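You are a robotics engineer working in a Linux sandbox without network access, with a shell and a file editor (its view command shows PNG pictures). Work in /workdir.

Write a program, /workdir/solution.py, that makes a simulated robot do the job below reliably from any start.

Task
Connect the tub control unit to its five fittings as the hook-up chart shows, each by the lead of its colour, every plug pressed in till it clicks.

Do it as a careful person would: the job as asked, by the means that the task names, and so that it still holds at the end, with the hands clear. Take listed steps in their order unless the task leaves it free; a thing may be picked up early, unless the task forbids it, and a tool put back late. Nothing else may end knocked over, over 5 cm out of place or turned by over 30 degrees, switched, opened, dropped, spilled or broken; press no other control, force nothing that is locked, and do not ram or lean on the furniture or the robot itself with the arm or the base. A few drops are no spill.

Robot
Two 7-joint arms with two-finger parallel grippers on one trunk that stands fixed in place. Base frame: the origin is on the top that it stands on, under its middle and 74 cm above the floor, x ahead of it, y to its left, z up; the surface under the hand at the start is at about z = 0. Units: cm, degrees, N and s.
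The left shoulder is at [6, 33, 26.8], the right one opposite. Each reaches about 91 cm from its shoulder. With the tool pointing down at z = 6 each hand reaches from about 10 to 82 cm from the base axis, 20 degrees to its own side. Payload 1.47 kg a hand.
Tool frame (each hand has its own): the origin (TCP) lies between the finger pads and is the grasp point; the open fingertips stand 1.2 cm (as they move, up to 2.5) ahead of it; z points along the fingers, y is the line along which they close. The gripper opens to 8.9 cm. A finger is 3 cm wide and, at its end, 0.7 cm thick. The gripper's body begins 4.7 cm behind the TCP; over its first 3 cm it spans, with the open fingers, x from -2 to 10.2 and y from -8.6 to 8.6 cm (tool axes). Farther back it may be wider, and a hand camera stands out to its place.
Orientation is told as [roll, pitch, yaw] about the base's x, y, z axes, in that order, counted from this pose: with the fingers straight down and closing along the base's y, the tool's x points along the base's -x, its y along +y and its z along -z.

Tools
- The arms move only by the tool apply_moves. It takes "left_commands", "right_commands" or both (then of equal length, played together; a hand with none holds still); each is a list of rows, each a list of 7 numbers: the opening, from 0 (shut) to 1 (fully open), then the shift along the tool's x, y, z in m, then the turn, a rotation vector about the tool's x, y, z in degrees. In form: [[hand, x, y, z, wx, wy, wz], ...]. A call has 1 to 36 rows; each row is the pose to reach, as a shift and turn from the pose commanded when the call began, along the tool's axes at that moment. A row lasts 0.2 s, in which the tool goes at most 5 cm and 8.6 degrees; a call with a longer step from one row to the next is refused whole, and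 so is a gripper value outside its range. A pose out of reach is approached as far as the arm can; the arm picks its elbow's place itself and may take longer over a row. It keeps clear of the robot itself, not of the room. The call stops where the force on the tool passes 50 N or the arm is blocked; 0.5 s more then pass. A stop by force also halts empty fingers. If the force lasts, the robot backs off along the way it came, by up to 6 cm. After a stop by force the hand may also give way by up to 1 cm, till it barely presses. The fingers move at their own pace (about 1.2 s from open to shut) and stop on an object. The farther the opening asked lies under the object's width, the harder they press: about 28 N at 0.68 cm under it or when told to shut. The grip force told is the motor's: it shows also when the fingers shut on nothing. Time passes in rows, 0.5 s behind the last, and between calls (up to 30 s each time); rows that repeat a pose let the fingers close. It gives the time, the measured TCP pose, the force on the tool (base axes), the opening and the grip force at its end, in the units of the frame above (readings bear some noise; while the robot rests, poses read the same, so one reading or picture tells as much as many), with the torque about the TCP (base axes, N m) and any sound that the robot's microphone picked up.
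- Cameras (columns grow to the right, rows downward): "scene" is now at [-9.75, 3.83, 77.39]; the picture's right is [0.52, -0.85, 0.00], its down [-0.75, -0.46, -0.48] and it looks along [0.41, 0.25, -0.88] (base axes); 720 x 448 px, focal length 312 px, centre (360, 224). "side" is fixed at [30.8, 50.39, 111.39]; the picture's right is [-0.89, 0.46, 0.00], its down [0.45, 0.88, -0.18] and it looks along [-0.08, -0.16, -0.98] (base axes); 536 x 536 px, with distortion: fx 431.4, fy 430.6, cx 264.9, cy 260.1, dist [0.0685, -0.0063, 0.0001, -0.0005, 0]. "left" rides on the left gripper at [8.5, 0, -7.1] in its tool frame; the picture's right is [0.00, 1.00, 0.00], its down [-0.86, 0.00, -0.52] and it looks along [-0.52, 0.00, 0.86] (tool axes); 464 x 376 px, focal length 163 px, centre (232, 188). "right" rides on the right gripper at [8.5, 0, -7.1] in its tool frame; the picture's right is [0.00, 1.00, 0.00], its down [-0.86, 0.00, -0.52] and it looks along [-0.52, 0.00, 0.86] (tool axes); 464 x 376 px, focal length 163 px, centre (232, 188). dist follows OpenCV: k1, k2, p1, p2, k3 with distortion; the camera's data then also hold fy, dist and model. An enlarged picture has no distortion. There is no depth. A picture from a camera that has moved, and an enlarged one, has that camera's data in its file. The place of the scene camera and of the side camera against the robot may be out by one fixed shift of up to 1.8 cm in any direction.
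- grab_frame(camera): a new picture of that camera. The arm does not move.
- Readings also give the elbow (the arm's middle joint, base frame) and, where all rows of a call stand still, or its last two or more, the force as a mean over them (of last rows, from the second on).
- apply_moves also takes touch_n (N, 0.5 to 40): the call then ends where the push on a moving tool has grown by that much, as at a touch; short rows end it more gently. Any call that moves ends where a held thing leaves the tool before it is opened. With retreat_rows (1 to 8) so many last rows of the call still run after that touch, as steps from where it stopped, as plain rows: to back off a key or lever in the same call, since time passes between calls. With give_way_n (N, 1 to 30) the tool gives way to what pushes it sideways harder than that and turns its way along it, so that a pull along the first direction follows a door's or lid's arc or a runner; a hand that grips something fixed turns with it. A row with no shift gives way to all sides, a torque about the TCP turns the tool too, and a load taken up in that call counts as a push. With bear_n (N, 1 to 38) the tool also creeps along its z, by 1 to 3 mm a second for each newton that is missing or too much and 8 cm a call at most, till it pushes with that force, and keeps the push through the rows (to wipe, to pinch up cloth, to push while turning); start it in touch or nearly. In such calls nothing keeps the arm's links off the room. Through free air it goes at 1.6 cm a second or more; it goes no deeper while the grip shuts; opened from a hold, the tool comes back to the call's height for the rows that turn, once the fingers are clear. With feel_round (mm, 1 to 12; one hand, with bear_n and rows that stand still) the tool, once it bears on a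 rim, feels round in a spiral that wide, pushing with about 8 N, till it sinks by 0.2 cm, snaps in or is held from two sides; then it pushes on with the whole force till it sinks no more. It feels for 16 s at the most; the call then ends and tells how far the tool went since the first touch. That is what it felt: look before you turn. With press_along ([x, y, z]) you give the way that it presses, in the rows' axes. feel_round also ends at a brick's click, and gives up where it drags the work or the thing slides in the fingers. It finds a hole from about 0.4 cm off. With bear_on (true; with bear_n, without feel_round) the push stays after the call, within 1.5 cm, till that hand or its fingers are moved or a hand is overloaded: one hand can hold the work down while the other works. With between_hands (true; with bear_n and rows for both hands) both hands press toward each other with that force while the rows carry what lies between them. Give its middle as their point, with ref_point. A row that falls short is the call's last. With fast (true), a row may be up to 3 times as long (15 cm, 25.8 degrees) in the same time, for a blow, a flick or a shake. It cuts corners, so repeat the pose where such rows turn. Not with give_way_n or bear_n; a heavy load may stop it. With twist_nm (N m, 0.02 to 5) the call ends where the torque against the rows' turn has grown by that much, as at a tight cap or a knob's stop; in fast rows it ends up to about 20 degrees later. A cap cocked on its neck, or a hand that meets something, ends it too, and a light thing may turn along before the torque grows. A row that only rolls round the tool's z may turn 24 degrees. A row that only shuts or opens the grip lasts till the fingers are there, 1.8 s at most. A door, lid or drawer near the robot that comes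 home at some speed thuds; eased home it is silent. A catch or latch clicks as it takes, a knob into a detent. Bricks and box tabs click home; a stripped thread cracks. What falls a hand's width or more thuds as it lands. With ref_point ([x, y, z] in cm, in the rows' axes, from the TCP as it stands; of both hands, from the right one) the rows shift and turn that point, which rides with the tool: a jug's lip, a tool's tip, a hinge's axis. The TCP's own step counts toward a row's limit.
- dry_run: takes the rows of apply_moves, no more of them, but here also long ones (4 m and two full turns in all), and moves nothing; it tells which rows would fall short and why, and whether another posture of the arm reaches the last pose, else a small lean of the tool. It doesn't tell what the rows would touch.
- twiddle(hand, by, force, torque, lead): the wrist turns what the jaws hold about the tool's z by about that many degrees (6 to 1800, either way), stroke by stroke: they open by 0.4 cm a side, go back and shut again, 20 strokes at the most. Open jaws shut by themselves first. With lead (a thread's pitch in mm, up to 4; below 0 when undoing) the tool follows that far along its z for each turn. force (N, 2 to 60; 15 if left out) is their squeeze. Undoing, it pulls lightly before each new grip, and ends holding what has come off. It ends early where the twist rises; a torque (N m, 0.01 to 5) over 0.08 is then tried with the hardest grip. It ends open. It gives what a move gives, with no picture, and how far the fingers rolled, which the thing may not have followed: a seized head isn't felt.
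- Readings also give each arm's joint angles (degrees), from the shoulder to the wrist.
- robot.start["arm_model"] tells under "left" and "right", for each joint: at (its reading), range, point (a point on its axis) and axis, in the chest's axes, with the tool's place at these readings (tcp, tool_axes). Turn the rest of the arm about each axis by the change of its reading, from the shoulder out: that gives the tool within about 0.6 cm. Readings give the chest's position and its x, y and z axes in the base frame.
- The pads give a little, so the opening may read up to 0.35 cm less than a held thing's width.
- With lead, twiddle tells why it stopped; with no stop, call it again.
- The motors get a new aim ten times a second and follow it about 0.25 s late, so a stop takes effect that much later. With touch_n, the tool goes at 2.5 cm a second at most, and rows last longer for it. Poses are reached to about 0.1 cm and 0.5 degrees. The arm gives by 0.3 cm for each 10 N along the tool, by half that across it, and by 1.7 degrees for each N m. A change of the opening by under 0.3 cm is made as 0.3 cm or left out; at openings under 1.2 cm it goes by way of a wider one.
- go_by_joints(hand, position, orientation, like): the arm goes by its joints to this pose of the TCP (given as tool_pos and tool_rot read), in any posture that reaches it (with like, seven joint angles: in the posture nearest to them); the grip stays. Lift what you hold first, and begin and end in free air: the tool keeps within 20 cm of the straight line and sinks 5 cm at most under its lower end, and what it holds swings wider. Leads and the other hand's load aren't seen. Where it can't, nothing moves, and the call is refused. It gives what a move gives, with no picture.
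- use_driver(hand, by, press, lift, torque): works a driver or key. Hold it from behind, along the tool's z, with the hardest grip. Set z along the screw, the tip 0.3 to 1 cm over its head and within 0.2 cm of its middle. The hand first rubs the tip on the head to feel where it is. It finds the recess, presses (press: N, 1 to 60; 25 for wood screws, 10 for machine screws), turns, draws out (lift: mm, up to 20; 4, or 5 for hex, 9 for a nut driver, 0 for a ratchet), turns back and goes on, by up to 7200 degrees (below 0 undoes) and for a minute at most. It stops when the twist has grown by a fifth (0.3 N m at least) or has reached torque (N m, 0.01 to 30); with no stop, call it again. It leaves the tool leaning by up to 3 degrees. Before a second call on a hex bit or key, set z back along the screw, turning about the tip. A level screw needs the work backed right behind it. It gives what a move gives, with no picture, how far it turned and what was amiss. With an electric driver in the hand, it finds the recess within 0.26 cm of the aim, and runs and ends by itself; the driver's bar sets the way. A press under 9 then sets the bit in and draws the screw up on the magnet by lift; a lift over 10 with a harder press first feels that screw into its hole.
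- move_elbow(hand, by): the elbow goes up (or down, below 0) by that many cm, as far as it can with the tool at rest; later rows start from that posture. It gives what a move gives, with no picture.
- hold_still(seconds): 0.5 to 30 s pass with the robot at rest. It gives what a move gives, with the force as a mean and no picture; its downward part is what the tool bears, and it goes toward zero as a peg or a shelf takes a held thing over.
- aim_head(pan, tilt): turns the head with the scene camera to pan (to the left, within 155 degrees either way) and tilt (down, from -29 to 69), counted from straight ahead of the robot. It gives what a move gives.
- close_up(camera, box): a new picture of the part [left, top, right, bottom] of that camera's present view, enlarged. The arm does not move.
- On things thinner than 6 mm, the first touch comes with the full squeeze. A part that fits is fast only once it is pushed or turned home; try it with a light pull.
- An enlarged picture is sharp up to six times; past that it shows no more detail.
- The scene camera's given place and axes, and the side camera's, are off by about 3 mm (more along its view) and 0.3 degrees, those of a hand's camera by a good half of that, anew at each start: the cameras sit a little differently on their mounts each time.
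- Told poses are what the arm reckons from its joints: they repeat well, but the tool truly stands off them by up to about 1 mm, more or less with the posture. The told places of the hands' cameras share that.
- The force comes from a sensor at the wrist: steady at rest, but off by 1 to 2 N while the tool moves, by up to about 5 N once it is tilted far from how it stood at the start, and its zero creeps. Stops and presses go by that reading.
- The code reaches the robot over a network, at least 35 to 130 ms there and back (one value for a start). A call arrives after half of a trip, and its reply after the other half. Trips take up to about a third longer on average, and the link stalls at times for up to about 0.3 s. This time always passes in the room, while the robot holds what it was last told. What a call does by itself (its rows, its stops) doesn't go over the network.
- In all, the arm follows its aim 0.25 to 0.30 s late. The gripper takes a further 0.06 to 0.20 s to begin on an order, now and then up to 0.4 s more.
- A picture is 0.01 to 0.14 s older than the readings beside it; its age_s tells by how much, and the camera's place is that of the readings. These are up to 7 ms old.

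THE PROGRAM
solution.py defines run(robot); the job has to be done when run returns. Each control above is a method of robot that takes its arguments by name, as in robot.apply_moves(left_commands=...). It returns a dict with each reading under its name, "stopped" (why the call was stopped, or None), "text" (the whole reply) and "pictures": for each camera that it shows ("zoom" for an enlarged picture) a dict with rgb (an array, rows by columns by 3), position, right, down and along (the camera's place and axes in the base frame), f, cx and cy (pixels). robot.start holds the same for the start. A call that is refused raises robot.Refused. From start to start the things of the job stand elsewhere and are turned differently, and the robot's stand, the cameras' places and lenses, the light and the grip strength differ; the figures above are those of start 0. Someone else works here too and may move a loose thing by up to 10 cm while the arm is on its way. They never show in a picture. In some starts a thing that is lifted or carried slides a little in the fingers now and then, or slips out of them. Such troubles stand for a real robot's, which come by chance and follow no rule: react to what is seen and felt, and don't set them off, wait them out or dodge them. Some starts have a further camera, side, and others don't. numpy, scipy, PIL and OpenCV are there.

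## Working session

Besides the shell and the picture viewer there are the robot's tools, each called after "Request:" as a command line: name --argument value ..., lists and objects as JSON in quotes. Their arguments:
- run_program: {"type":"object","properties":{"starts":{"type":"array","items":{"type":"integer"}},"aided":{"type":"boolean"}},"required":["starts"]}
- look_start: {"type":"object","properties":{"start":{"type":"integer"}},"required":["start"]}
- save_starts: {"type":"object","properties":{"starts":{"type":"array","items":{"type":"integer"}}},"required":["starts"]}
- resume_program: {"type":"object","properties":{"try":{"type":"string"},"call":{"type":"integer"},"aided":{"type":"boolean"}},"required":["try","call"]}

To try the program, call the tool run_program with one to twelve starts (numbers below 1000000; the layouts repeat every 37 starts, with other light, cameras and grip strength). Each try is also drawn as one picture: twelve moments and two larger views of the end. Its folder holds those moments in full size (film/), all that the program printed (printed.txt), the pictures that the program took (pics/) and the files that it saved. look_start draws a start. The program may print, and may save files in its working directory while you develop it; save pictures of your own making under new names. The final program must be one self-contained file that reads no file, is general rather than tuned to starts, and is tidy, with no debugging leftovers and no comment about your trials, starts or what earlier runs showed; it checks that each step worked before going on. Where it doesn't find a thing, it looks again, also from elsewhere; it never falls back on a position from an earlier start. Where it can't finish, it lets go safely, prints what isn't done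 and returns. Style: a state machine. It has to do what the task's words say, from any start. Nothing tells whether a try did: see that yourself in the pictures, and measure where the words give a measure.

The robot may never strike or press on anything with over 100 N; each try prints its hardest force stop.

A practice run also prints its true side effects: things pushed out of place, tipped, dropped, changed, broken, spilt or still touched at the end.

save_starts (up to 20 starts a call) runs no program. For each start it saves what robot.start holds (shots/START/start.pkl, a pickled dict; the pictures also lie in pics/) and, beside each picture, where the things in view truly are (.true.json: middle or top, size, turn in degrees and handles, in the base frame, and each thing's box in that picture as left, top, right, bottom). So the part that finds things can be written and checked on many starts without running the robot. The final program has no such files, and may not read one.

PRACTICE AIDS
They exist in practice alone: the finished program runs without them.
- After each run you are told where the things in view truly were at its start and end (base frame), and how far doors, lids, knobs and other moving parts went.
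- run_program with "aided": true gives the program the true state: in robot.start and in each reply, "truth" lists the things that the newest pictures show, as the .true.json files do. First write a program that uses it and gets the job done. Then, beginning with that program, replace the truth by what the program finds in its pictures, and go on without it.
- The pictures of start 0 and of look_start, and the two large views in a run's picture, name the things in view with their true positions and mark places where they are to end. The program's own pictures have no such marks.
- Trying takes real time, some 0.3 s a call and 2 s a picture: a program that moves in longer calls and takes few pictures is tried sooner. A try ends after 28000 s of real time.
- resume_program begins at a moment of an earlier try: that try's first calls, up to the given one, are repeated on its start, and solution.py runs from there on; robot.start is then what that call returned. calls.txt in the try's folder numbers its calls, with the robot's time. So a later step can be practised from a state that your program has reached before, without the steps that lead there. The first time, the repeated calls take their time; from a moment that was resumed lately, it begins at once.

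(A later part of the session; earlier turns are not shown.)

```bash
cd /workdir && cat dev/body.py dev/faults.py dev/lg.sh dev/vd.py; grep -E "# \[|SETBACK" runs/039_start30/log.txt | cut -c1-150
```

```text
from core import *

# ---------------------------------------------------------------- the robot


class Setback(Exception):
    """A step did not work out. The job goes on from what the hands then hold.

    If a hanging plug could not be taken, its lead is hung up anew, turned by twist.
    """

    def __init__(self, trouble, twist=25):
        super().__init__(trouble)
        self.twist = twist


class Body:
    """The robot's controls in terms of poses in the base frame."""

    def __init__(self, robot):
        self.robot, self.state, self.sounds = robot, robot.start, []
        self.grip = {hand: 1.0 for hand in HANDS}
        self.mount = {hand: np.zeros(6) for hand in HANDS}
        self.lens = {hand: robot.start['pictures'][hand] for hand in HANDS}
        self.camera = {hand: self.pose(hand).inverse() * Picture(self.lens[hand]).told for hand in HANDS}

    def do(self, control, **arguments):
        self.state = getattr(self.robot, control)(**arguments)
        self.sounds += [line for line in self.state['text'].splitlines() if line.startswith('heard')]

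    def pose(self, hand):
        turned = Rotation.from_euler('xyz', self.state[hand + '_tool_rot'], degrees=True)
        return Pose(self.state[hand + '_tool_pos'], turned.as_matrix() @ TOOL_DOWN)

    def joints(self, hand):
        return np.array(self.state[hand + '_joint angles'])

    def force(self, hand):
        return np.array(self.state.get(hand + '_mean force', self.state[hand + '_wrist_force']))

    def opening(self, hand):
        return self.state[hand + '_gripper_width']

    def holds_plug(self, hand):
        return self.grip[hand] == 0 and 1.25 < self.opening(hand) < 1.9

    def rest(self, seconds):
        self.do('hold_still', seconds=seconds)

    def raise_elbow(self, hand):
        self.do('move_elbow', hand=hand, by=25)

    def rows(self, hand, start, poses):
        return [[self.grip[hand], *map(float, start.local(pose.p) / 100),
                 *map(float, Rotation.from_matrix(start.R.T @ pose.R).as_rotvec(degrees=True))]
                for pose in poses]

    def track(self, ways, step, swing):
        """The figures of each hand, row by row, from where it is through its list of poses."""
        track = [np.array([figures_of(self.pose(hand)) for hand in ways])]
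        for goals in zip(*ways.values()):
            start = track[-1]
            leg = np.array([figures_toward(*args) for args in zip(ways, start, goals)]) - start
            turned = np.linalg.norm(leg[:, 3:5], axis=1) + np.abs(leg[:, 5])
            count = int(np.ceil(max(np.linalg.norm(leg[:, :3], axis=1).max() / step, turned.max() / swing, 0.5)))
            track += [start + leg * row / count for row in range(1, count + 1)]
        return np.array(track)

    def follow(self, ways, step=4.0, swing=8.0, settle=2, smooth=False, **options):
        """Takes each hand through its list of poses, all in step. False if it didn't get there.

        Smooth moves are averaged over the period of a hanging lead, so that it hardly swings.
        """
        track = self.track(ways, step, swing)
        calls = int(np.ceil((len(track) - 1) / min(24, 168 // swing)))
        for rows in np.array_split(np.arange(1, len(track)), calls):
            part = track[rows[0] - 1:rows[-1] + 1]
            if smooth:
                part = np.pad(part, ((7, 8), (0, 0), (0, 0)), 'edge')
                part = np.concatenate([part[:1], sliding_window_view(part, 9, 0) @ SWING_FILTER])
            part = np.pad(part, ((0, settle if rows[-1] == len(track) - 1 else 0), (0, 0), (0, 0)), 'edge')[:37]
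            poses = {hand: [pose_of(figures) for figures in part[:, k]] for k, hand in enumerate(ways)}
            self.do('apply_moves', **options, **{
                hand + '_commands': self.rows(hand, poses[hand][0], poses[hand][1:]) for hand in ways})
            if self.state['stopped']:
                return False
            if any(apart(self.pose(hand), poses[hand][-1]) > 1.0 for hand in ways):
                self.rest(0.5)
            if any(apart(self.pose(hand), poses[hand][-1]) > 1.5 for hand in ways):
                return False
        return True

    def attempt(self, hand, *poses, **options):
        return self.follow({hand: poses}, **options)

    def move_both(self, ways, **options):
        if not self.follow(ways, **options):
            raise Setback(self.state['stopped'] or 'a pose was out of reach')

    def move(self, hand, *poses, **options):
        self.move_both({hand: poses}, **options)

    def assume(self, hand, pose, posture):
        """Goes to a pose in free air by the joints, so that the arm's posture doesn't drift over time."""
        turned = Rotation.from_matrix(pose.R @ TOOL_DOWN.T).as_euler('xyz', degrees=True)
        try:
            self.do('go_by_joints', hand=hand, position=pose.p.tolist(), orientation=turned.tolist(), like=posture)
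        except self.robot.Refused:
            self.move(hand, pose)

    def can_reach(self, hand, *poses):
        way = [pose_of(figures) for figures in self.track({hand: poses}, 20.0, 30.0)[:, 0]]
        return 'fall short' not in self.robot.dry_run(**{hand + '_commands': self.rows(hand, way[0], way[1:])})['text']

    def nudge(self, hand, shift, rows=3, **options):
        """Shifts the pose that the hand is told to keep, whatever pushes it off that pose."""
        start = self.pose(hand)
        self.do('apply_moves', **options, **{hand + '_commands': self.rows(hand, start, [start.shifted(shift)] * rows)})

    def set_opening(self, hand, cm):
        self.grip[hand] = float(np.clip(cm / FULL_OPENING, 0, 1))
        self.nudge(hand, np.zeros(3), 2)

    def look(self, hand):
        return Picture(self.robot.grab_frame(camera=hand)['pictures'][hand], self.mount[hand])

    def look_at(self, hand, points, margin=6):
        """An enlarged picture of the part of a hand camera's view that holds these points."""
        view = Picture(self.lens[hand])
        view.pose = (self.pose(hand) * self.camera[hand]).nudged(self.mount[hand])
        size = view.size.astype(float)
        uv = view.project(np.reshape(points, (-1, 3)))
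        low, high = np.clip(uv.min(0) - margin, 0, size), np.clip(uv.max(0) + margin, 0, size)
        span = size * np.clip(((high - low) / size).max(), 1 / 6, 1)
        corner = np.clip((low + high - span) / 2, 0, size - span)
        box = [float(v) for v in (*corner, *(corner + span))]
        return Picture(self.robot.close_up(camera=hand, box=box)['pictures']['zoom'], self.mount[hand])
"""Faults made on purpose, to practise the recoveries."""
from harness import *
def slip(J,hand):
    b=J.body; J.say('FAULT: slip',hand); b.set_opening(hand,4); b.rest(1.5); b.set_opening(hand,0); raise Setback('slipped (made)')
def once(J,name,colour,fault,after=False,times=1):
    f=getattr(J,name); left=[times]
    def g(*a):
        hit=J.todo and J.colour==colour and left[0]>0
        if hit and not after: left[0]-=1; fault(*a)
        r=f(*a)
        if hit and after: left[0]-=1; fault(*a)
        return r
    J.__dict__[name]=g
def drop_over_board(J,colour,y):
    def fault(holder):
        J.body.move(holder,upright([34,55,54],30,15),upright([35,y,54],0,15),step=3.0,swing=6.0,smooth=True); slip(J,holder)
    once(J,'hang',colour,fault)
def drop_at_station(J,colour): once(J,'hang',colour,lambda holder:slip(J,holder),after=True)
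def drop_at_fitting(J,colour,late):
    f=J.plug_in; left=[1]
    def g(hand,name):
        if hand=='right' and J.colour==colour and left: left.pop(); slip(J,'right')
        return f(hand,name)
    if late: J.plug_in=g
    else: once(J,'plug_fitting',colour,lambda:slip(J,'right'))
def drop_at_port(J,colour,which):
    f=J.plug_in; left=[1]
    def g(hand,name):
        if hand=='left' and J.colour==colour and left: left.pop(); slip(J,which)
        return f(hand,name)
    J.plug_in=g
def pull_port(J,colour):
    def fault():
        b=J.body; J.say('FAULT: pull port'); keep=dict(J.seated); del J.seated[J.fitting]
        Job.unplug(J); b.move('left',b.pose('left').shifted([-1,-3,0])); b.set_opening('left',4); J.held={}; J.seated=keep
        b.move('left',b.pose('left').shifted([2,0,14])); b.move('left',upright([30,58,38],60)); J.go_to('left',PARK['left'])
    once(J,'inspect',colour,fault)
def never(J,colour):
    f=J.plug_in
    def g(hand,name):
        if hand=='right' and J.colour==colour: raise Setback('made')
        return f(hand,name)
    J.plug_in=g
def off(J,table):
    f=J.plug_in
    def g(hand,name):
        if name in table:
            hold=J.held[hand]; hold.pose=hold.pose.shifted(table.pop(name)*hold.pose.x); J.say('FAULT: off',name)
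            c=J.check_hold; n=[1]
            J.check_hold=lambda *a,**k:(True if n and n.pop() else c(*a,**k))
        return f(hand,name)
    J.plug_in=g
#!/bin/bash
# lg.sh run from to [width]
awk -v a=$2 -v b=$3 '{ if ($1 ~ /^[0-9]+$/) n=$1; if (n>=a && n<=b) print }' /workdir/runs/$1/log.txt | grep -v "close_up\|grab_frame\|move_elbow" | sed 's/apply_moves/mv/; s/, /,/g; s/  */ /g; s/stopped in row.*changed by as much.*/TOUCH/; s/ hand out of reach,approached as far as the arm can//' | cut -c1-${4:-170}
import sys,pickle
sys.path.insert(0,'/workdir/dev')
from plugs import *
from dbg import *
from mp import montage
D=pickle.load(open(sys.argv[1]+'/D.pkl','rb'))['pics']
idx=list(map(int,sys.argv[3:])) or range(len(D))
ims=[]
for i in idx:
    d=D[i]
    if len(d)<4: ims.append(d[1].rgb if hasattr(d[1],'rgb') else d[1])
    else: ims.append(overlay(d[1],max((colour_mask(d[1],d[4],k) for k in range(len(SHADES[d[4]]))),key=lambda m:overlap(d[1],m,d[3],plug_shape(d[4]))),d[3],plug_shape(d[4])))
cols=int(sys.argv[2])
montage(ims,cols,labels=['%d:%s'%(i,D[i][0]) for i in idx],scale=min(1,3.2/cols))
   # [0 t0 r0] survey 
   # [20 t25 r41] read_chart 
   # [23 t29 r55] pick red
   # [35 t56 r104] take red
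   # [53 t87 r202] let_hang red
   # [58 t108 r274] take red
   # [74 t127 r329] plug_port red
   # [99 t183 r521] plug_fitting red
   # [132 t242 r647] inspect red
   # [135 t246 r654] pick blue
   # [147 t269 r695] take blue
   # [165 t302 r786] let_hang blue
   # [170 t323 r853] take blue
   # [196 t354 r942] plug_port blue
   # [223 t407 r1137] plug_fitting blue
   # [249 t455 r1247] inspect blue
   # [252 t460 r1253] pick orange
   # SETBACK the plug is not where it was
   # [261 t471 r1271] recover orange
   # [262 t480 r1282] pick orange
   # [275 t503 r1320] take orange
   # [292 t529 r1388] let_hang orange
   # [297 t550 r1433] take orange
   # SETBACK the plug hangs awkwardly
   # [307 t559 r1453] recover orange
   # [307 t559 r1453] take orange
   # SETBACK the plug hangs awkwardly
   # [320 t576 r1493] recover orange
   # [320 t576 r1493] take orange
   # [338 t603 r1550] plug_port orange
   # [366 t659 r1704] plug_fitting orange
   # [389 t700 r1778] inspect orange
   # [392 t705 r1782] pick green
   # [405 t729 r1825] take green
   # [422 t755 r1882] let_hang green
   # [427 t776 r1927] take green
   # [442 t792 r1957] plug_port green
   # [470 t847 r2114] plug_fitting green
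   # SETBACK the plug has slid in the fingers
   # [473 t851 r2129] recover green
   # [473 t851 r2129] unplug green
   # [482 t877 r2200] let_hang green
   # [489 t901 r2273] take green
   # [509 t924 r2326] let_hang green
   # [514 t945 r2376] take green
   # SETBACK the plug hangs awkwardly
   # [524 t954 r2395] recover green
   # [524 t954 r2395] take green
   # [542 t979 r2443] plug_port green
   # [570 t1034 r2556] plug_fitting green
   # SETBACK the plug has slid in the fingers
   # [573 t1039 r2568] recover green
   # [573 t1039 r2568] unplug green
   # [582 t1066 r2618] let_hang green
   # [589 t1090 r2693] take green
   # [609 t1114 r2734] let_hang green
   # [614 t1135 r2772] take green
   # SETBACK the plug hangs awkwardly
   # [624 t1143 r2790] recover green
   # [624 t1143 r2790] take green
   # [642 t1169 r2837] plug_port green
   # [670 t1228 r2971] plug_fitting green
   # SETBACK the plug has slid in the fingers
   # [673 t1232 r2985] recover green
   # [673 t1232 r2985] unplug green
   # [682 t1260 r3046] let_hang green
   # [689 t1284 r3128] take green
   # SETBACK the hanging plug was not seen well enough
   # [699 t1292 r3161] recover green
   # [699 t1292 r3161] take green
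   # SETBACK the hanging plug was not seen well enough
   # [711 t1308 r3208] recover green
   # [711 t1308 r3208] take green
   # [728 t1330 r3251] let_hang green
   # [734 t1353 r3300] take green
   # SETBACK the plug hangs awkwardly
   # [744 t1361 r3319] recover green
   # [744 t1361 r3319] take green
   # [762 t1387 r3376] plug_port green
   # SETBACK the plug has slid in the right hand
   # [770 t1401 r3418] recover green
   # [770 t1401 r3418] let_hang green
   # [777 t1426 r3504] take green
   # [797 t1448 r3563] plug_port green
   # [825 t1502 r3701] plug_fitting green
   # SETBACK the plug has slid in the fingers
   # [828 t1506 r3718] recover green
   # [828 t1506 r3718] unplug green
   # [837 t1532 r3790] let_hang green
   # [844 t1556 r3877] take green
   # SETBACK the hanging plug was not seen well enough
   # [859 t1571 r3922] recover green
   # [859 t1571 r3922] take green
   # [876 t1594 r3972] let_hang green
   # [882 t1616 r4034] take green
   # [897 t1634 r4075] plug_port green
   # [928 t1694 r4236] plug_fitting green
   # SETBACK the plug has slid in the fingers
   # [931 t1699 r4254] recover green
   # [931 t1699 r4254] unplug green
   # [940 t1726 r4334] let_hang green
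   # [947 t1750 r4421] take green
   # SETBACK the hanging plug was not seen well enough
   # [967 t1771 r4493] recover green
   # [967 t1771 r4493] take green
   # [984 t1794 r4544] let_hang green
   # [990 t1816 r4603] take green
   # [1005 t1834 r4646] plug_port green
   # [1033 t1889 r4790] plug_fitting green
   # SETBACK the plug has slid in the fingers
   # [1036 t1894 r4803] recover green
   # [1036 t1894 r4803] unplug green
   # [1045 t1919 r4860] let_hang green
   # [1052 t1943 r4938] take green
   # [1072 t1966 r5003] let_hang green
   # [1077 t1988 r5053] take green
   # [1092 t2006 r5090] plug_port green
   # [1120 t2062 r5239] plug_fitting green
   # SETBACK the plug has slid in the fingers
   # [1123 t2067 r5253] recover green
   # [1123 t2067 r5253] give_up green
   # [1126 t2092 r5320] pick yellow
   # [1139 t2118 r5362] take yellow
   # [1157 t2147 r5443] let_hang yellow
   # [1162 t2168 r5509] take yellow
   # [1178 t2186 r5565] plug_port yellow
   # [1203 t2236 r5767] plug_fitting yellow
   # [1222 t2273 r5876] inspect yellow
   # [1225 t2277 r5884] finish 
```

```bash
cd /workdir && ls -la runs/039_start30 runs/039_start30/ck | head -30; cat dev/harness.py; bash dev/lg.sh 039_start30 436 482 220
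```

```text
runs/039_start30:
total 1964
drwxr-xr-x   3 agent agent    4096 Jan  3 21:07 .
drwxr-xr-x 100 agent agent    4096 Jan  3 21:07 ..
-rw-r--r--   1 agent agent   28992 Jan  1  1970 calls.txt
drwxr-xr-x   2 agent agent    4096 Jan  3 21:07 ck
-rw-r--r--   1 agent agent 1803516 Jan  1  1970 film.png
-rw-r--r--   1 agent agent  149857 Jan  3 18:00 log.txt
-rw-r--r--   1 agent agent    1227 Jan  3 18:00 printed.txt
-rw-r--r--   1 agent agent      92 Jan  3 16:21 solution.py

runs/039_start30/ck:
total 96952
drwxr-xr-x 2 agent agent    4096 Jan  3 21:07 .
drwxr-xr-x 3 agent agent    4096 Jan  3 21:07 ..
-rw-r--r-- 1 agent agent 1051911 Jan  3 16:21 0.pkl
-rw-r--r-- 1 agent agent 1053891 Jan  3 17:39 1005.pkl
-rw-r--r-- 1 agent agent 1054047 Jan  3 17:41 1033.pkl
-rw-r--r-- 1 agent agent 1054039 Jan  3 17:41 1036.pkl
-rw-r--r-- 1 agent agent 1053886 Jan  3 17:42 1045.pkl
-rw-r--r-- 1 agent agent 1053541 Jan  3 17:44 1052.pkl
-rw-r--r-- 1 agent agent 1053888 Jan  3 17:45 1072.pkl
-rw-r--r-- 1 agent agent 1053536 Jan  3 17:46 1077.pkl
-rw-r--r-- 1 agent agent 1053893 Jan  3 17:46 1092.pkl
-rw-r--r-- 1 agent agent 1054044 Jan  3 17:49 1120.pkl
-rw-r--r-- 1 agent agent 1054043 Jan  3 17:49 1123.pkl
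-rw-r--r-- 1 agent agent 1053659 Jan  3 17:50 1126.pkl
-rw-r--r-- 1 agent agent 1054031 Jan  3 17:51 1139.pkl
-rw-r--r-- 1 agent agent 1054253 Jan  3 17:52 1157.pkl
-rw-r--r-- 1 agent agent 1053898 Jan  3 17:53 1162.pkl
"""Practice harness: logs, checkpoints, overlays."""
import sys,pickle,time,os,traceback,re
import job
from job import *
from dbg import *
LAY=pickle.load(open('/workdir/dev/layouts.pkl','rb'))
class Proxy:
    def __init__(s,robot,n=0): s.__dict__.update(r=robot,n=n,Refused=robot.Refused,start=robot.start,log=open('log.txt','w'),last=None,truth=None)
    def __getattr__(s,name):
        f=getattr(s.r,name)
        def call(**kw):
            s.n+=1
            try: rep=f(**kw)
            except s.Refused as e:
                print(s.n,name,'REFUSED',e,file=s.log,flush=True); raise
            if rep.get('truth'): s.truth=rep['truth']
            line='%d %s'%(s.n,name)
            if 't' in rep and 'left_tool_pos' in rep:
                hs=[h for h in HANDS if h+'_commands' in kw or kw.get('hand')==h]
                line+=' t%.1f'%rep['t']
                for h in hs:
                    line+=' | %s n%d p%s F%s w%.2f q%s'%(h[0],len(kw.get(h+'_commands',[])),np.round(rep[h+'_tool_pos'],2).tolist(),np.round(rep.get(h+'_mean force',rep[h+'_wrist_force']),1).tolist(),rep[h+'_gripper_width'],[round(x) for x in rep[h+'_joint angles']])
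            ex=[l[:260] for l in extra(rep) if l.strip() and not l.startswith(('picture','Picture'))] if name not in('grab_frame','close_up','move_elbow') else []
            print(line,' '.join(ex).replace('\n',' '),file=s.log,flush=True)
            return rep
        return call
def vs_truth(P,colour,plug):
    if not P.truth: return ''
    T=[t for t in (P.truth if isinstance(P.truth,list) else P.truth['things']) if t['name']==colour+' plug']
    if not T: return ''
    c=plug.at([0,0,(PIN[colour]-4.2)/2]); t=min(T,key=lambda t:np.linalg.norm(c-t['centre']))
    return 'TRUE-mine %s yaw %s tilt %s (mine %.0f)'%(plug.local(t['centre'])-plug.local(c),t.get('yaw'),t.get('tilt'),angle(plug.z,-UP))
def setup(robot,resume=None):
    N=0
    if resume:
        st=pickle.load(open(resume,'rb')); N=st['n']
        robot.start['pictures']=st['body']['lens']
    P=Proxy(robot,N); J=Job(P); state='survey'
    if resume:
        J.__dict__.update(st['job']); J.body.__dict__.update(st['body']); state=st['state']
        if 'left_tool_pos' in robot.start: J.body.state=robot.start
    D={'pics':[]}; T0=time.time()
    def say(*a): print('   #',*a,file=P.log,flush=True)
    J.__dict__['say']=say
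    def checkpoint(state):
        b={k:v for k,v in J.body.__dict__.items() if k!='robot'}
        b['state']={k:v for k,v in b['state'].items() if k not in('pictures','truth')}
        os.makedirs('ck',exist_ok=True)
        pickle.dump(dict(n=P.n,state=state,body=b,job={k:v for k,v in J.__dict__.items() if k!='body' and not callable(v)}),open('ck/%d.pkl'%P.n,'wb'))
    def wrap_state(name):
        f=getattr(J,name)
        def g():
            checkpoint(name); say('[%d t%.0f r%.0f]'%(P.n,J.body.state['t'],time.time()-T0),name,J.todo[0][0] if J.todo else '')
            try: return f()
            except Setback as e:
                print('   # SETBACK',e,file=P.log,flush=True); raise
        J.__dict__[name]=g
    for name in STATES:
        if hasattr(J,name): wrap_state(name)
    fit0=job.fit_plug
    def fit(colour,pictures,guess,leeway,*a,**k):
        plug,q=fit0(colour,pictures,guess,leeway,*a,**k)
        who=sys._getframe(1).f_code.co_name
        d=guess.inverse()*plug
        print('   # fit',len(D['pics']),who,colour,'q%.2f'%q,'mid',middle_of(plug),'ax',plug.z,'wide %.0f'%bearing(plug.y),'d',middle_of(d)+[0,0,1.5],Rotation.from_matrix(d.R).as_rotvec(degrees=True).round(0),vs_truth(P,colour,plug),file=P.log,flush=True)
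        for p in pictures: D['pics'].append(('%d %s %.2f'%(P.n,who[:8],q),p,None,plug,colour,guess))
        return plug,q
    job.fit_plug=fit
    return J,P,D,state
STATES=['survey','read_chart','pick','take','let_hang','plug_port','plug_fitting','unplug','recover','finish','inspect','give_up']
def start_number():
    return int(re.search(r'start(\d+)',os.path.basename(os.getcwd())).group(1))
def true_chart(J,n=None):
    t=[t for t in LAY[(start_number() if n is None else n)%37] if t['name']=='hook-up chart']
    c,yaw=(t[0]['centre'],t[0]['yaw']) if t else ([60,30,13.4],-90)
    J.chart=chart_pose(*(np.array(c)+heading(yaw-90)*0.65)[:2],yaw)
    J.rows=J.todo=sorted([('blue',1,'KEYPAD'),('red',2,'DRAIN'),('green',3,'LEVEL'),('yellow',4,'LIGHT'),('orange',5,'HEAT')],key=lambda r:ORDER.index(r[2])); J.rows=list(J.rows)
def seats(J,P):
    if not P.truth or J.board is None: return
    T=P.truth if isinstance(P.truth,list) else P.truth['things']; out=[]
    for colour,*names in J.rows:
        for name in names:
            S=Pose(board_pose(20.55,30,5.4,0).at([*SOCKETS[name],0]),J.board.R)
            d=[S.local(t['centre'])+[0,0,(PIN[colour]-4.2)/2] for t in T if t['name']==colour+' plug']
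            d=min(d,key=np.linalg.norm) if d else None
            out.append('%s %s'%(name,'?' if d is None else '%.2f'%d[2] if np.hypot(*d[:2])<0.5 else 'OUT'))
    print('   # seats',', '.join(out),file=P.log,flush=True)
    if sys._getframe(1).f_code.co_name=='go': print('seats',', '.join(out))
def go(robot,resume=None,patch=None):
    J,P,D,state=setup(robot,resume)
    if patch: patch(J,P,D)
    try: J.run(state)
    except Exception: traceback.print_exc(file=sys.stdout)
    finally:
        seats(J,P); save('D',D); print('END n',P.n,'t',J.body.state['t'],'seated',list(J.seated))
 # fit 94 see_hanging green q0.93 mid [35.54 -7.12 12.98] ax [-0.13 -0.21 -0.97] wide -89 d [ 0.09 0.08 -0.45] [-10. -0. 26.] TRUE-mine [-0.02 -0.01 0.01] yaw 53.0 tilt 14 (mine 14)
438 dry_run every row is in reach
439 mv t788.5 | r n11 p[39.11,-9.92,15.06] F[-0.4,-0.6,0.1] w5.04 q[25,15,-8,116,32,83,54] 
440 mv t790.4 | r n6 p[36.24,-7.18,14.79] F[-0.2,-0.8,0.2] w5.04 q[28,12,-6,120,34,80,56] 
441 mv t792.2 | r n2 p[36.24,-7.18,14.77] F[-0.2,-0.9,0.3] w1.48 q[28,12,-6,120,34,80,56] 
 # fit 96 check_hold green q0.81 mid [35.48 -7.07 12.97] ax [-0.16 -0.19 -0.97] wide -135 d [-0.1 0.02 -0.03] [-0. -2. -0.] TRUE-mine [ 0.08 -0.01 0. ] yaw 53.0 tilt 14 (mine 14)
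 # fit 97 check_hold green q0.67 mid [35.57 -7.03 13.36] ax [-0.18 -0.16 -0.97] wide -135 d [-0.04 0.02 0.58] [-0. -4. -0.] TRUE-mine [ 0.08 -0. 0.4 ] yaw 53.0 tilt 14 (mine 14)
 # fit 98 check_hold green q0.80 mid [35.43 -7.06 12.92] ax [ 0.09 -0.4 -0.91] wide -135 d [-0.14 0.03 -0.97] [ 0. 17. -0.] TRUE-mine [-0.15 -0. -0.06] yaw 53.0 tilt 14 (mine 24)
 # [442 t792 r1957] plug_port green
443 mv t795.6 | l n11 p[34.52,5.22,29.47] F[0.5,-0.5,0.0] w1.48 q[33,6,-6,102,27,102,41] | r n11 p[36.36,-14.48,29.39] F[-0.2,-1.0,0.1] w1.48 q[21,-14,-12,126,33,88,58] 
446 mv t800.1 | l n10 p[34.63,28.17,29.48] F[1.0,-0.2,-0.1] w1.48 q[19,-4,-18,112,10,110,17] | r n10 p[36.41,8.52,29.48] F[-0.1,-0.3,0.1] w1.48 q[33,3,5,110,43,70,77] 
449 mv t805.3 | l n9 p[18.38,29.77,17.66] F[0.7,-0.7,-0.0] w1.48 q[27,-40,-12,158,-4,92,11] | r n9 p[20.9,13.47,22.38] F[-0.2,-0.7,0.2] w1.48 q[44,-7,17,134,56,45,82] 
 # fit 99 check_hold green q0.89 mid [20.78 13.68 20.61] ax [ 0.01 -0.02 -1. ] wide -150 d [ 0.27 0. -0.09] [-0. -2. -0.] TRUE-mine [-0.25 -0.04 0.1 ] yaw 38.0 tilt 2 (mine 1)
 # fit 100 check_hold green q0.87 mid [20.88 13.51 20.67] ax [-0.02 0.02 -1. ] wide -150 d [ 0.46 -0. 0.86] [-1. -5. -0.] TRUE-mine [-0.4 -0.04 0.18] yaw 38.0 tilt 2 (mine 2)
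 # fit 101 check_hold green q0.89 mid [20.76 13.72 20.59] ax [ 0.01 -0.02 -1. ] wide -150 d [ 0.22 0. -1.07] [-0. -2. -0.] TRUE-mine [-0.21 -0.05 0.09] yaw 38.0 tilt 2 (mine 1)
 # fit 102 check_hold green q0.93 mid [18.23 29.86 15.74] ax [ 0.24 -0.01 -0.97] wide -100 d [0.06 0. 0. ] [-0. 1. -0.] TRUE-mine [-0.07 -0.04 0.05] yaw -21.0 tilt 11 (mine 14)
 # fit 103 check_hold green q0.83 mid [18.27 29.84 16.04] ax [ 0.45 -0.05 -0.89] wide -100 d [0.17 0.01 0.72] [ 0. 15. -0.] TRUE-mine [-0.46 -0.04 0.26] yaw -21.0 tilt 11 (mine 27)
 # fit 104 check_hold green q0.93 mid [18.23 29.86 15.74] ax [ 0.24 -0.01 -0.97] wide -100 d [ 0.06 0. -1. ] [-0. 1. -0.] TRUE-mine [-0.06 -0.04 0.05] yaw -21.0 tilt 11 (mine 14)
452 mv t808.8 | l n9 p[17.17,30.12,11.85] F[0.6,-0.4,0.3] w1.48 q[26,-55,-10,174,-8,80,16] 
453 mv t810.3 | l n4 p[17.97,29.87,12.3] F[0.8,-1.0,0.3] w1.48 q[26,-53,-10,173,-8,80,16] 
454 mv t811.9 | l n5 p[18.19,29.85,12.0] F[1.0,-0.7,0.1] w1.48 q[26,-51,-10,172,-8,78,16] 
455 mv t814.4 | l n15 p[18.98,29.88,10.32] F[3.4,0.3,-4.2] w1.48 q[26,-46,-11,173,-9,72,15] TOUCH
456 hold_still t815.5 
457 mv t816.8 | l n3 p[19.02,29.9,10.27] F[-2.8,-0.9,5.5] w1.48 q[26,-45,-11,173,-9,72,15] 
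458 mv t818.0 | l n3 p[19.19,29.9,9.91] F[-2.4,-0.7,5.6] w1.48 q[26,-44,-11,173,-9,71,15] 
459 mv t819.3 | l n3 p[19.28,29.89,9.72] F[-5.5,-0.2,10.5] w1.48 q[26,-43,-12,173,-9,70,15] 
460 mv t820.5 | l n3 p[19.34,29.87,9.49] F[-8.1,1.3,15.0] w1.48 q[26,-42,-12,173,-9,70,15] 
461 mv t821.8 | l n3 p[19.43,29.88,9.26] F[-7.4,-0.6,14.0] w1.48 q[26,-42,-12,173,-9,69,15] 
462 mv t823.0 | l n3 p[19.5,29.87,9.14] F[-6.7,0.1,14.1] w1.48 q[26,-42,-12,173,-9,68,15] 
463 mv t824.2 | l n3 p[19.59,29.88,8.9] F[-6.0,-0.1,14.1] w1.48 q[26,-41,-12,173,-10,68,15] 
464 mv t825.5 | l n3 p[19.67,29.89,8.73] F[-5.6,0.5,14.1] w1.48 q[26,-40,-12,174,-10,67,15] heard: snap
465 mv t826.8 | l n3 p[19.64,29.91,8.72] F[3.4,-1.2,-0.4] w1.48 q[25,-41,-12,174,-10,67,15] 
466 mv t828.2 | l n2 p[19.53,29.95,8.71] F[1.4,-0.8,-0.1] w2.75 q[25,-42,-12,174,-10,67,15] 
467 mv t838.1 | l n18 p[22.06,29.15,29.99] F[0.8,-0.4,0.4] w2.75 q[28,-35,-11,135,-3,111,11] 
468 mv t841.7 | l n15 p[30.05,58.03,37.99] F[0.9,-0.4,0.4] w2.75 q[4,-32,-35,115,-18,92,32] 
469 go_by_joints t844.6 | l n0 p[-0.07,76.02,36.0] F[0.9,-0.5,0.2] w2.75 q[-94,-8,-4,104,0,84,-8] 
470 mv t846.7 | l n2 p[-0.04,76.01,36.0] F[0.8,-0.6,0.3] w8.87 q[-94,-8,-4,104,0,84,-8] 
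 # [470 t847 r2114] plug_fitting green
471 mv t850.2 | r n14 p[26.81,19.35,23.45] F[-0.4,-0.6,0.2] w1.48 q[42,26,18,85,23,80,63] 
472 mv t851.4 | r n3 p[28.23,20.9,22.23] F[-0.1,-0.4,0.1] w1.48 q[43,31,18,80,21,80,63] 
 # fit 105 check_hold green q0.71 mid [29.24 20.75 20.92] ax [ 0.66 -0.08 -0.75] wide -100 d [ 1.34 0.02 -0.34] [ 0. 29. -0.] TRUE-mine [-1.81 0. -0.48] yaw 87.0 tilt 11 (mine 42)
 # fit 106 check_hold green q0.55 mid [29.47 20.76 21.49] ax [ 0.09 0.02 -1. ] wide -100 d [ 1.69 -0.04 0.15] [-0. -7. -0.] TRUE-mine [-1.47 0.07 1.07] yaw 87.0 tilt 11 (mine 6)
 # fit 107 check_hold green q0.72 mid [29.13 20.77 20.87] ax [ 0.65 -0.08 -0.75] wide -100 d [ 1.23 0.02 -1.31] [ 0. 29. -0.] TRUE-mine [-1.69 0. -0.43] yaw 87.0 tilt 11 (mine 41)
 # SETBACK the plug has slid in the fingers
 # [473 t851 r2129] recover green
 # [473 t851 r2129] unplug green
474 mv t855.4 | r n14 p[20.77,13.48,22.37] F[-0.1,-0.5,-0.0] w1.48 q[42,-7,18,134,56,45,82] 
475 go_by_joints t857.4 | l n0 p[32.0,61.96,36.05] F[0.3,-0.5,0.5] w8.87 q[-47,-17,-1,113,0,84,42] 
476 mv t861.4 | l n17 p[34.56,28.13,29.43] F[0.9,-1.4,-0.2] w2.75 q[-18,-5,18,113,11,111,14] 
478 mv t865.4 | l n12 p[22.2,29.13,13.73] F[1.3,-0.8,0.3] w2.75 q[-8,-43,24,164,12,76,-6] 
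479 mv t868.8 | l n9 p[19.57,29.93,8.8] F[0.9,-0.7,0.5] w2.75 q[-6,-44,26,174,15,68,-6] 
480 mv t870.2 | l n2 p[19.57,29.93,8.8] F[1.0,-0.8,0.5] w1.48 q[-6,-44,26,174,15,68,-6] 
481 mv t875.1 | l n21 p[17.25,29.91,13.82] F[0.7,-0.5,-0.0] w1.48 q[-3,-59,22,171,13,86,-6] heard: pop
482 mv t876.7 | l n5 p[18.49,29.88,17.67] F[0.7,-0.7,0.3] w1.48 q[-8,-41,21,158,8,93,-8] 
 # [482 t877 r2200] let_hang green
```

View /workdir/runs/039_start30/film.png

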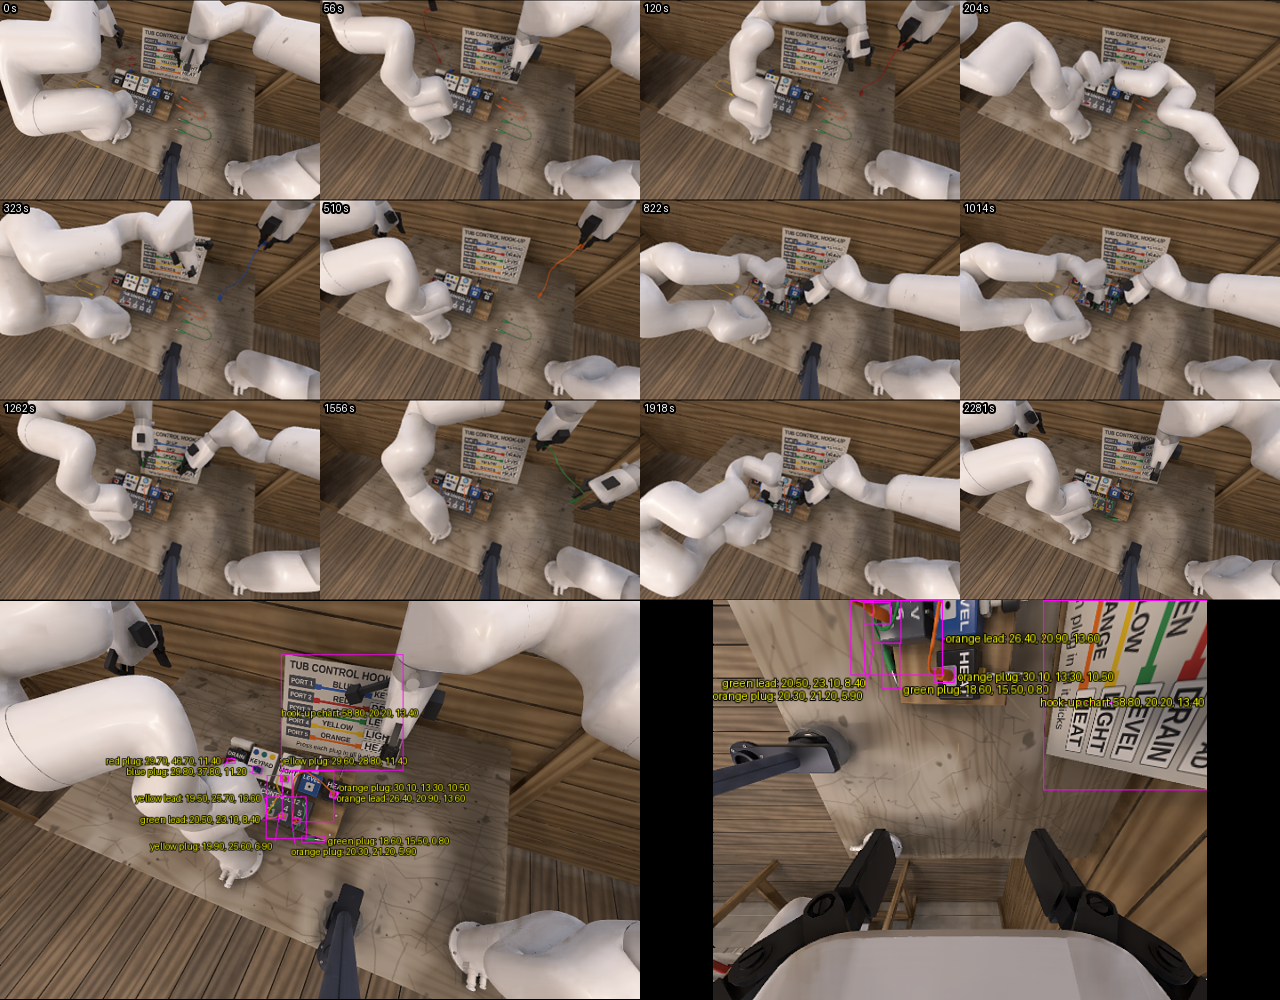

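```bash
cd /workdir && cat dev/plugs.py; grep -E "# \[|SETBACK" runs/039_start12/log.txt | cut -c1-150 | sed -n 1,200p | tr '\n' ' ' | sed 's/  */ /g'
```

```text
from core import *

# ---------------------------------------------------------------- seeing plugs

# Each lead's colour as a range of hue (degrees), a least saturation and a least chroma:
# as a rule, where it shines and, if that differs, deep in the shade.
SHADES = {'red': ((-20, 11, 0.5, 0.04), (-20, 11, 0.4, 0.018)),
          'orange': ((11, 28, 0.6, 0.04), (11, 28, 0.52, 0.018), (-2, 28, 0.74, 0.04)),
          'yellow': ((33, 62, 0.62, 0.04), (37, 62, 0.45, 0.018), (26, 62, 0.73, 0.06)),
          'green': ((80, 170, 0.25, 0.04), (80, 170, 0.15, 0.018)),
          'blue': ((200, 260, 0.33, 0.04), (200, 260, 0.14, 0.018))}


def colour_mask(picture, colour, shade=0):
    low, high, saturation, chroma = SHADES[colour][shade]
    smooth = cv2.GaussianBlur(picture.rgb.astype(np.float32) / 255, (0, 0), 0.5 + picture.f / 1500)
    hue, sat, value = cv2.split(cv2.cvtColor(smooth, cv2.COLOR_RGB2HSV))
    return (((hue - low) % 360 < high - low) & (sat > saturation) & (value * sat > chroma)).astype(np.uint8)


def colour_masks(picture, colour):
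    return [colour_mask(picture, colour, shade) for shade in range(len(SHADES[colour]))]


def colour_share(picture, colour, points):
    """How much of a grid of points in space shows a colour."""
    return max(picture.sample(mask.astype(np.float32), points).mean() for mask in colour_masks(picture, colour))


def plug_stencil(direction, step):
    """Weights that answer to a plug's body and boot with nothing of its colour around."""
    points = grid(Pose([0, 0, 0], np.eye(3)), 3.2, 3.2, step)
    along, aside = points @ heading(direction), np.abs(points @ heading(direction + 90))
    zones = [((np.abs(along) < 1.4) & (aside < 0.62), 0.8),
             ((along < -1.5) & (along > -2.9) & (aside < 0.2), 0.2),
             ((np.abs(along) < 1.5) & (aside > 1.0) & (aside < 1.4), -0.4),
             ((along > 1.75) & (along < 2.4) & (aside < 0.8), -0.25),
             ((along < -1.9) & (along > -2.9) & (aside > 0.6) & (aside < 1.1), -0.25)]
    return sum(zone * weight / zone.sum() for zone, weight in zones).astype(np.float32)


def spot_plugs(picture, mask, plane, half_width, half_height, directions, step=0.15):
    """Plug-shaped patches on a plane, best first: (score, the body's middle, the tip's direction)."""
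    points = grid(plane, half_width, half_height, step)
    flat = picture.sample(mask.astype(np.float32), points)
    scores = np.array([cv2.filter2D(flat, -1, plug_stencil(d, step), borderType=cv2.BORDER_CONSTANT)
                       for d in directions])
    best, found = scores.max(0), []
    while best.max() > 0.5 and len(found) < 12:
        at = np.unravel_index(best.argmax(), best.shape)
        found.append((best[at], points[at], plane.R @ heading(directions[scores[:, at[0], at[1]].argmax()])))
        best[np.linalg.norm(points - points[at], axis=-1) < 1.6] = 0
    return found


def plug_pose(middle, axis, wide):
    """A plug's pose: origin in the body's front face, z to the tip, y the wide way."""
    axis = unit(axis)
    return Pose(middle + axis * BODY / 2, frame(axis, np.cross(wide, axis)))


def middle_of(plug):
    return plug.at([0, 0, -BODY / 2])


def plug_shape(colour):
    """Corner points of a plug's body and of its boot."""
    ring = np.array([heading(a) for a in range(0, 360, 10)])
    if colour == FLAT:
        edge = 0.21
        core = np.array([[x * (RADIUS - edge), y * (0.83 - edge), z]
                         for x in (-1, 1) for y in (-1, 1) for z in (-edge, edge - BODY)])
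        ball = np.array([unit(v) for v in np.indices((3, 3, 3)).reshape(3, -1).T - 1 if v.any()])
        body = (core[:, None] + edge * ball).reshape(-1, 3)
    else:
        body = np.concatenate([ring * radius - UP * back for radius, back in
                               ((0.63, 0), (RADIUS, 0.12), (RADIUS, BODY - 0.12), (0.63, BODY))])
    return body, np.concatenate([ring * 0.47 - UP * BODY, ring * 0.28 - UP * (BODY + BOOT)])


def outline_distance(corners, pixels):
    """Distance of pixels outside (below 0: inside) the convex outline of some corners."""
    hull = corners[cv2.convexHull(corners.astype(np.float32), returnPoints=False)[:, 0]]
    edges = np.roll(hull, -1, 0) - hull
    normals = edges[:, ::-1] * [1, -1] / np.maximum(np.linalg.norm(edges, axis=1, keepdims=True), 1e-9)
    return (pixels @ normals.T - (hull * normals).sum(1)).max(1)


def outline_misses(picture, pixels, plug, shape):
    parts = [outline_distance(picture.project(plug.at(part)), pixels) for part in shape]
    return (np.min(parts, 0) + 0.5) * picture.depth(plug.p) / picture.f


def outline_pixels(picture, mask, plug, shape, reach):
    """Edge pixels of a colour's patches near a plug's expected outline."""
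    contours = cv2.findContours(mask, cv2.RETR_EXTERNAL, cv2.CHAIN_APPROX_NONE)[0]
    pixels = np.concatenate([c[:, 0] for c in contours if len(c) > 20] + [np.zeros((0, 2))]).astype(float)
    pixels = pixels[((pixels > 0) & (pixels < picture.size - 1)).all(1)]
    pixels = pixels[np.abs(outline_misses(picture, pixels, plug, shape)) < reach]
    return pixels[::max(1, len(pixels) // 200)]


def overlap(picture, mask, plug, shape):
    """How well a colour's patch and a plug's outline cover each other, from 0 to 1."""
    drawn = np.zeros_like(mask)
    for part in shape:
        hull = cv2.convexHull(picture.project(plug.at(part)).astype(np.float32))
        cv2.fillConvexPoly(drawn, np.int32(hull * 16), 1, shift=4)
    near = cv2.distanceTransform(1 - drawn, cv2.DIST_L2, 3) < 0.4 * picture.f / picture.depth(plug.p)
    return (drawn & mask).sum() / max((drawn | mask * near).sum(), 1)


def fit_plug(colour, pictures, guess, leeway):
    """The plug pose whose outline fits the pictures, and how well it does in the worst of them.

    leeway: how far the guess may be off, along and about its own axes.
    """
    shades = zip(*(colour_masks(picture, colour) for picture in pictures))
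    return max((fit_outline(plug_shape(colour), list(zip(pictures, masks)), guess, leeway) for masks in shades),
               key=lambda fit: fit[1])


def fit_outline(shape, views, guess, leeway):
    middle = Pose([0, 0, -BODY / 2], np.eye(3))
    leeway, change = np.array(leeway, float), np.zeros(6)

    def posed(state):
        return (guess * middle).nudged(state * leeway) * middle.inverse()

    def residuals(state, edges, scale):
        plug, out = posed(state), [state * 0.1]
        for picture, pixels in edges:
            miss = outline_misses(picture, pixels, plug, shape) / scale
            out.append(np.sign(miss) * np.sqrt(np.log1p(miss ** 2) * 10 / len(pixels)))
        return np.concatenate(out)

    for reach, scale in ((0.8, 0.25), (0.4, 0.08), (0.2, 0.03)):
        edges = [(picture, outline_pixels(picture, mask, posed(change), shape, reach)) for picture, mask in views]
        if min(len(pixels) for _, pixels in edges) < 20:
            return guess, 0.0
        change = least_squares(residuals, change, max_nfev=25, ftol=1e-4, args=(edges, scale)).x
    plug = posed(change)
    return plug, min(overlap(picture, mask, plug, shape) for picture, mask in views)


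def crossing(first, second):
    """The point on the first of two rays (origin, direction) that is nearest to the second."""
    lengths = np.linalg.lstsq(np.stack([first[1], -second[1]], 1), second[0] - first[0], rcond=None)[0]
    return first[0] + lengths[0] * first[1]


def around(point, reach):
    """The corners of a cube about a point."""
    return point + reach * (np.indices((2, 2, 2)).reshape(3, -1).T * 2 - 1)
 # [0 t0 r0] survey # [20 t24 r41] read_chart # [23 t28 r53] pick red # [35 t52 r108] take red # [53 t81 r201] let_hang red # [58 t102 r263] take red # [74 t120 r311] plug_port red # [99 t168 r480] plug_fitting red # [122 t209 r574] inspect red # [125 t213 r579] pick blue # [137 t234 r616] take blue # [160 t270 r709] let_hang blue # [165 t290 r771] take blue # [191 t321 r858] plug_port blue # [217 t371 r1060] plug_fitting blue # [251 t426 r1191] inspect blue # [254 t430 r1198] pick orange # [267 t453 r1242] take orange # [284 t478 r1300] let_hang orange # [289 t499 r1350] take orange # SETBACK the plug hangs awkwardly # [299 t508 r1371] recover orange # [299 t508 r1371] take orange # [317 t531 r1418] plug_port orange # [348 t589 r1553] plug_fitting orange # SETBACK the plug did not click # [380 t663 r1730] recover orange # [380 t663 r1730] unplug orange # [389 t688 r1779] let_hang orange # [396 t712 r1858] take orange # SETBACK the hanging plug was not seen well enough # [411 t726 r1908] recover orange # [411 t726 r1908] take orange # [428 t750 r1957] let_hang orange # [433 t771 r2001] take orange # SETBACK the plug hangs awkwardly # [443 t781 r2021] recover orange # [443 t781 r2021] take orange # [461 t808 r2080] plug_port orange # SETBACK a pose was out of reach # [463 t814 r2100] recover orange # [463 t814 r2100] plug_port orange # SETBACK a pose was out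 of reach # [465 t816 r2105] recover orange # [465 t816 r2105] plug_port orange # SETBACK a pose was out of reach # [467 t818 r2110] recover orange # [467 t818 r2110] plug_port orange # SETBACK a pose was out of reach # [469 t820 r2114] recover orange # [469 t820 r2114] plug_port orange # SETBACK a pose was out of reach # [475 t826 r2129] recover orange # [486 t881 r2265] pick orange # [500 t910 r2308] take orange # [517 t933 r2359] let_hang orange # SETBACK a pose was out of reach # [520 t940 r2377] recover orange # [520 t940 r2377] let_hang orange # SETBACK a pose was out of reach # [522 t943 r2386] recover orange # [522 t943 r2386] let_hang orange # SETBACK a pose was out of reach # [524 t946 r2392] recover orange # [524 t946 r2392] let_hang orange # SETBACK a pose was out of reach # [526 t948 r2397] recover orange # [526 t948 r2397] let_hang orange # SETBACK a pose was out of reach # [528 t950 r2402] recover orange # [539 t1008 r2520] pick orange # [553 t1035 r2552] take orange # [571 t1065 r2599] let_hang orange # [577 t1090 r2646] take orange # [592 t1107 r2672] plug_port orange # [620 t1162 r2782] plug_fitting orange # [642 t1204 r2883] inspect orange # [645 t1208 r2887] pick green # [658 t1231 r2917] take green # [675 t1256 r2972] let_hang green # [680 t1276 r3015] take green # [695 t1292 r3044] plug_port green # [723 t1344 r3139] plug_fitting green # [746 t1384 r3218] inspect green # [749 t1389 r3222] pick yellow # [761 t1413 r3255] take yellow # [779 t1443 r3320] let_hang yellow # [784 t1464 r3377] take yellow # [800 t1482 r3417] plug_port yellow # [824 t1529 r3582] plug_fitting yellow # [848 t1586 r3715] inspect yellow # [851 t1590 r3720] finish 
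```

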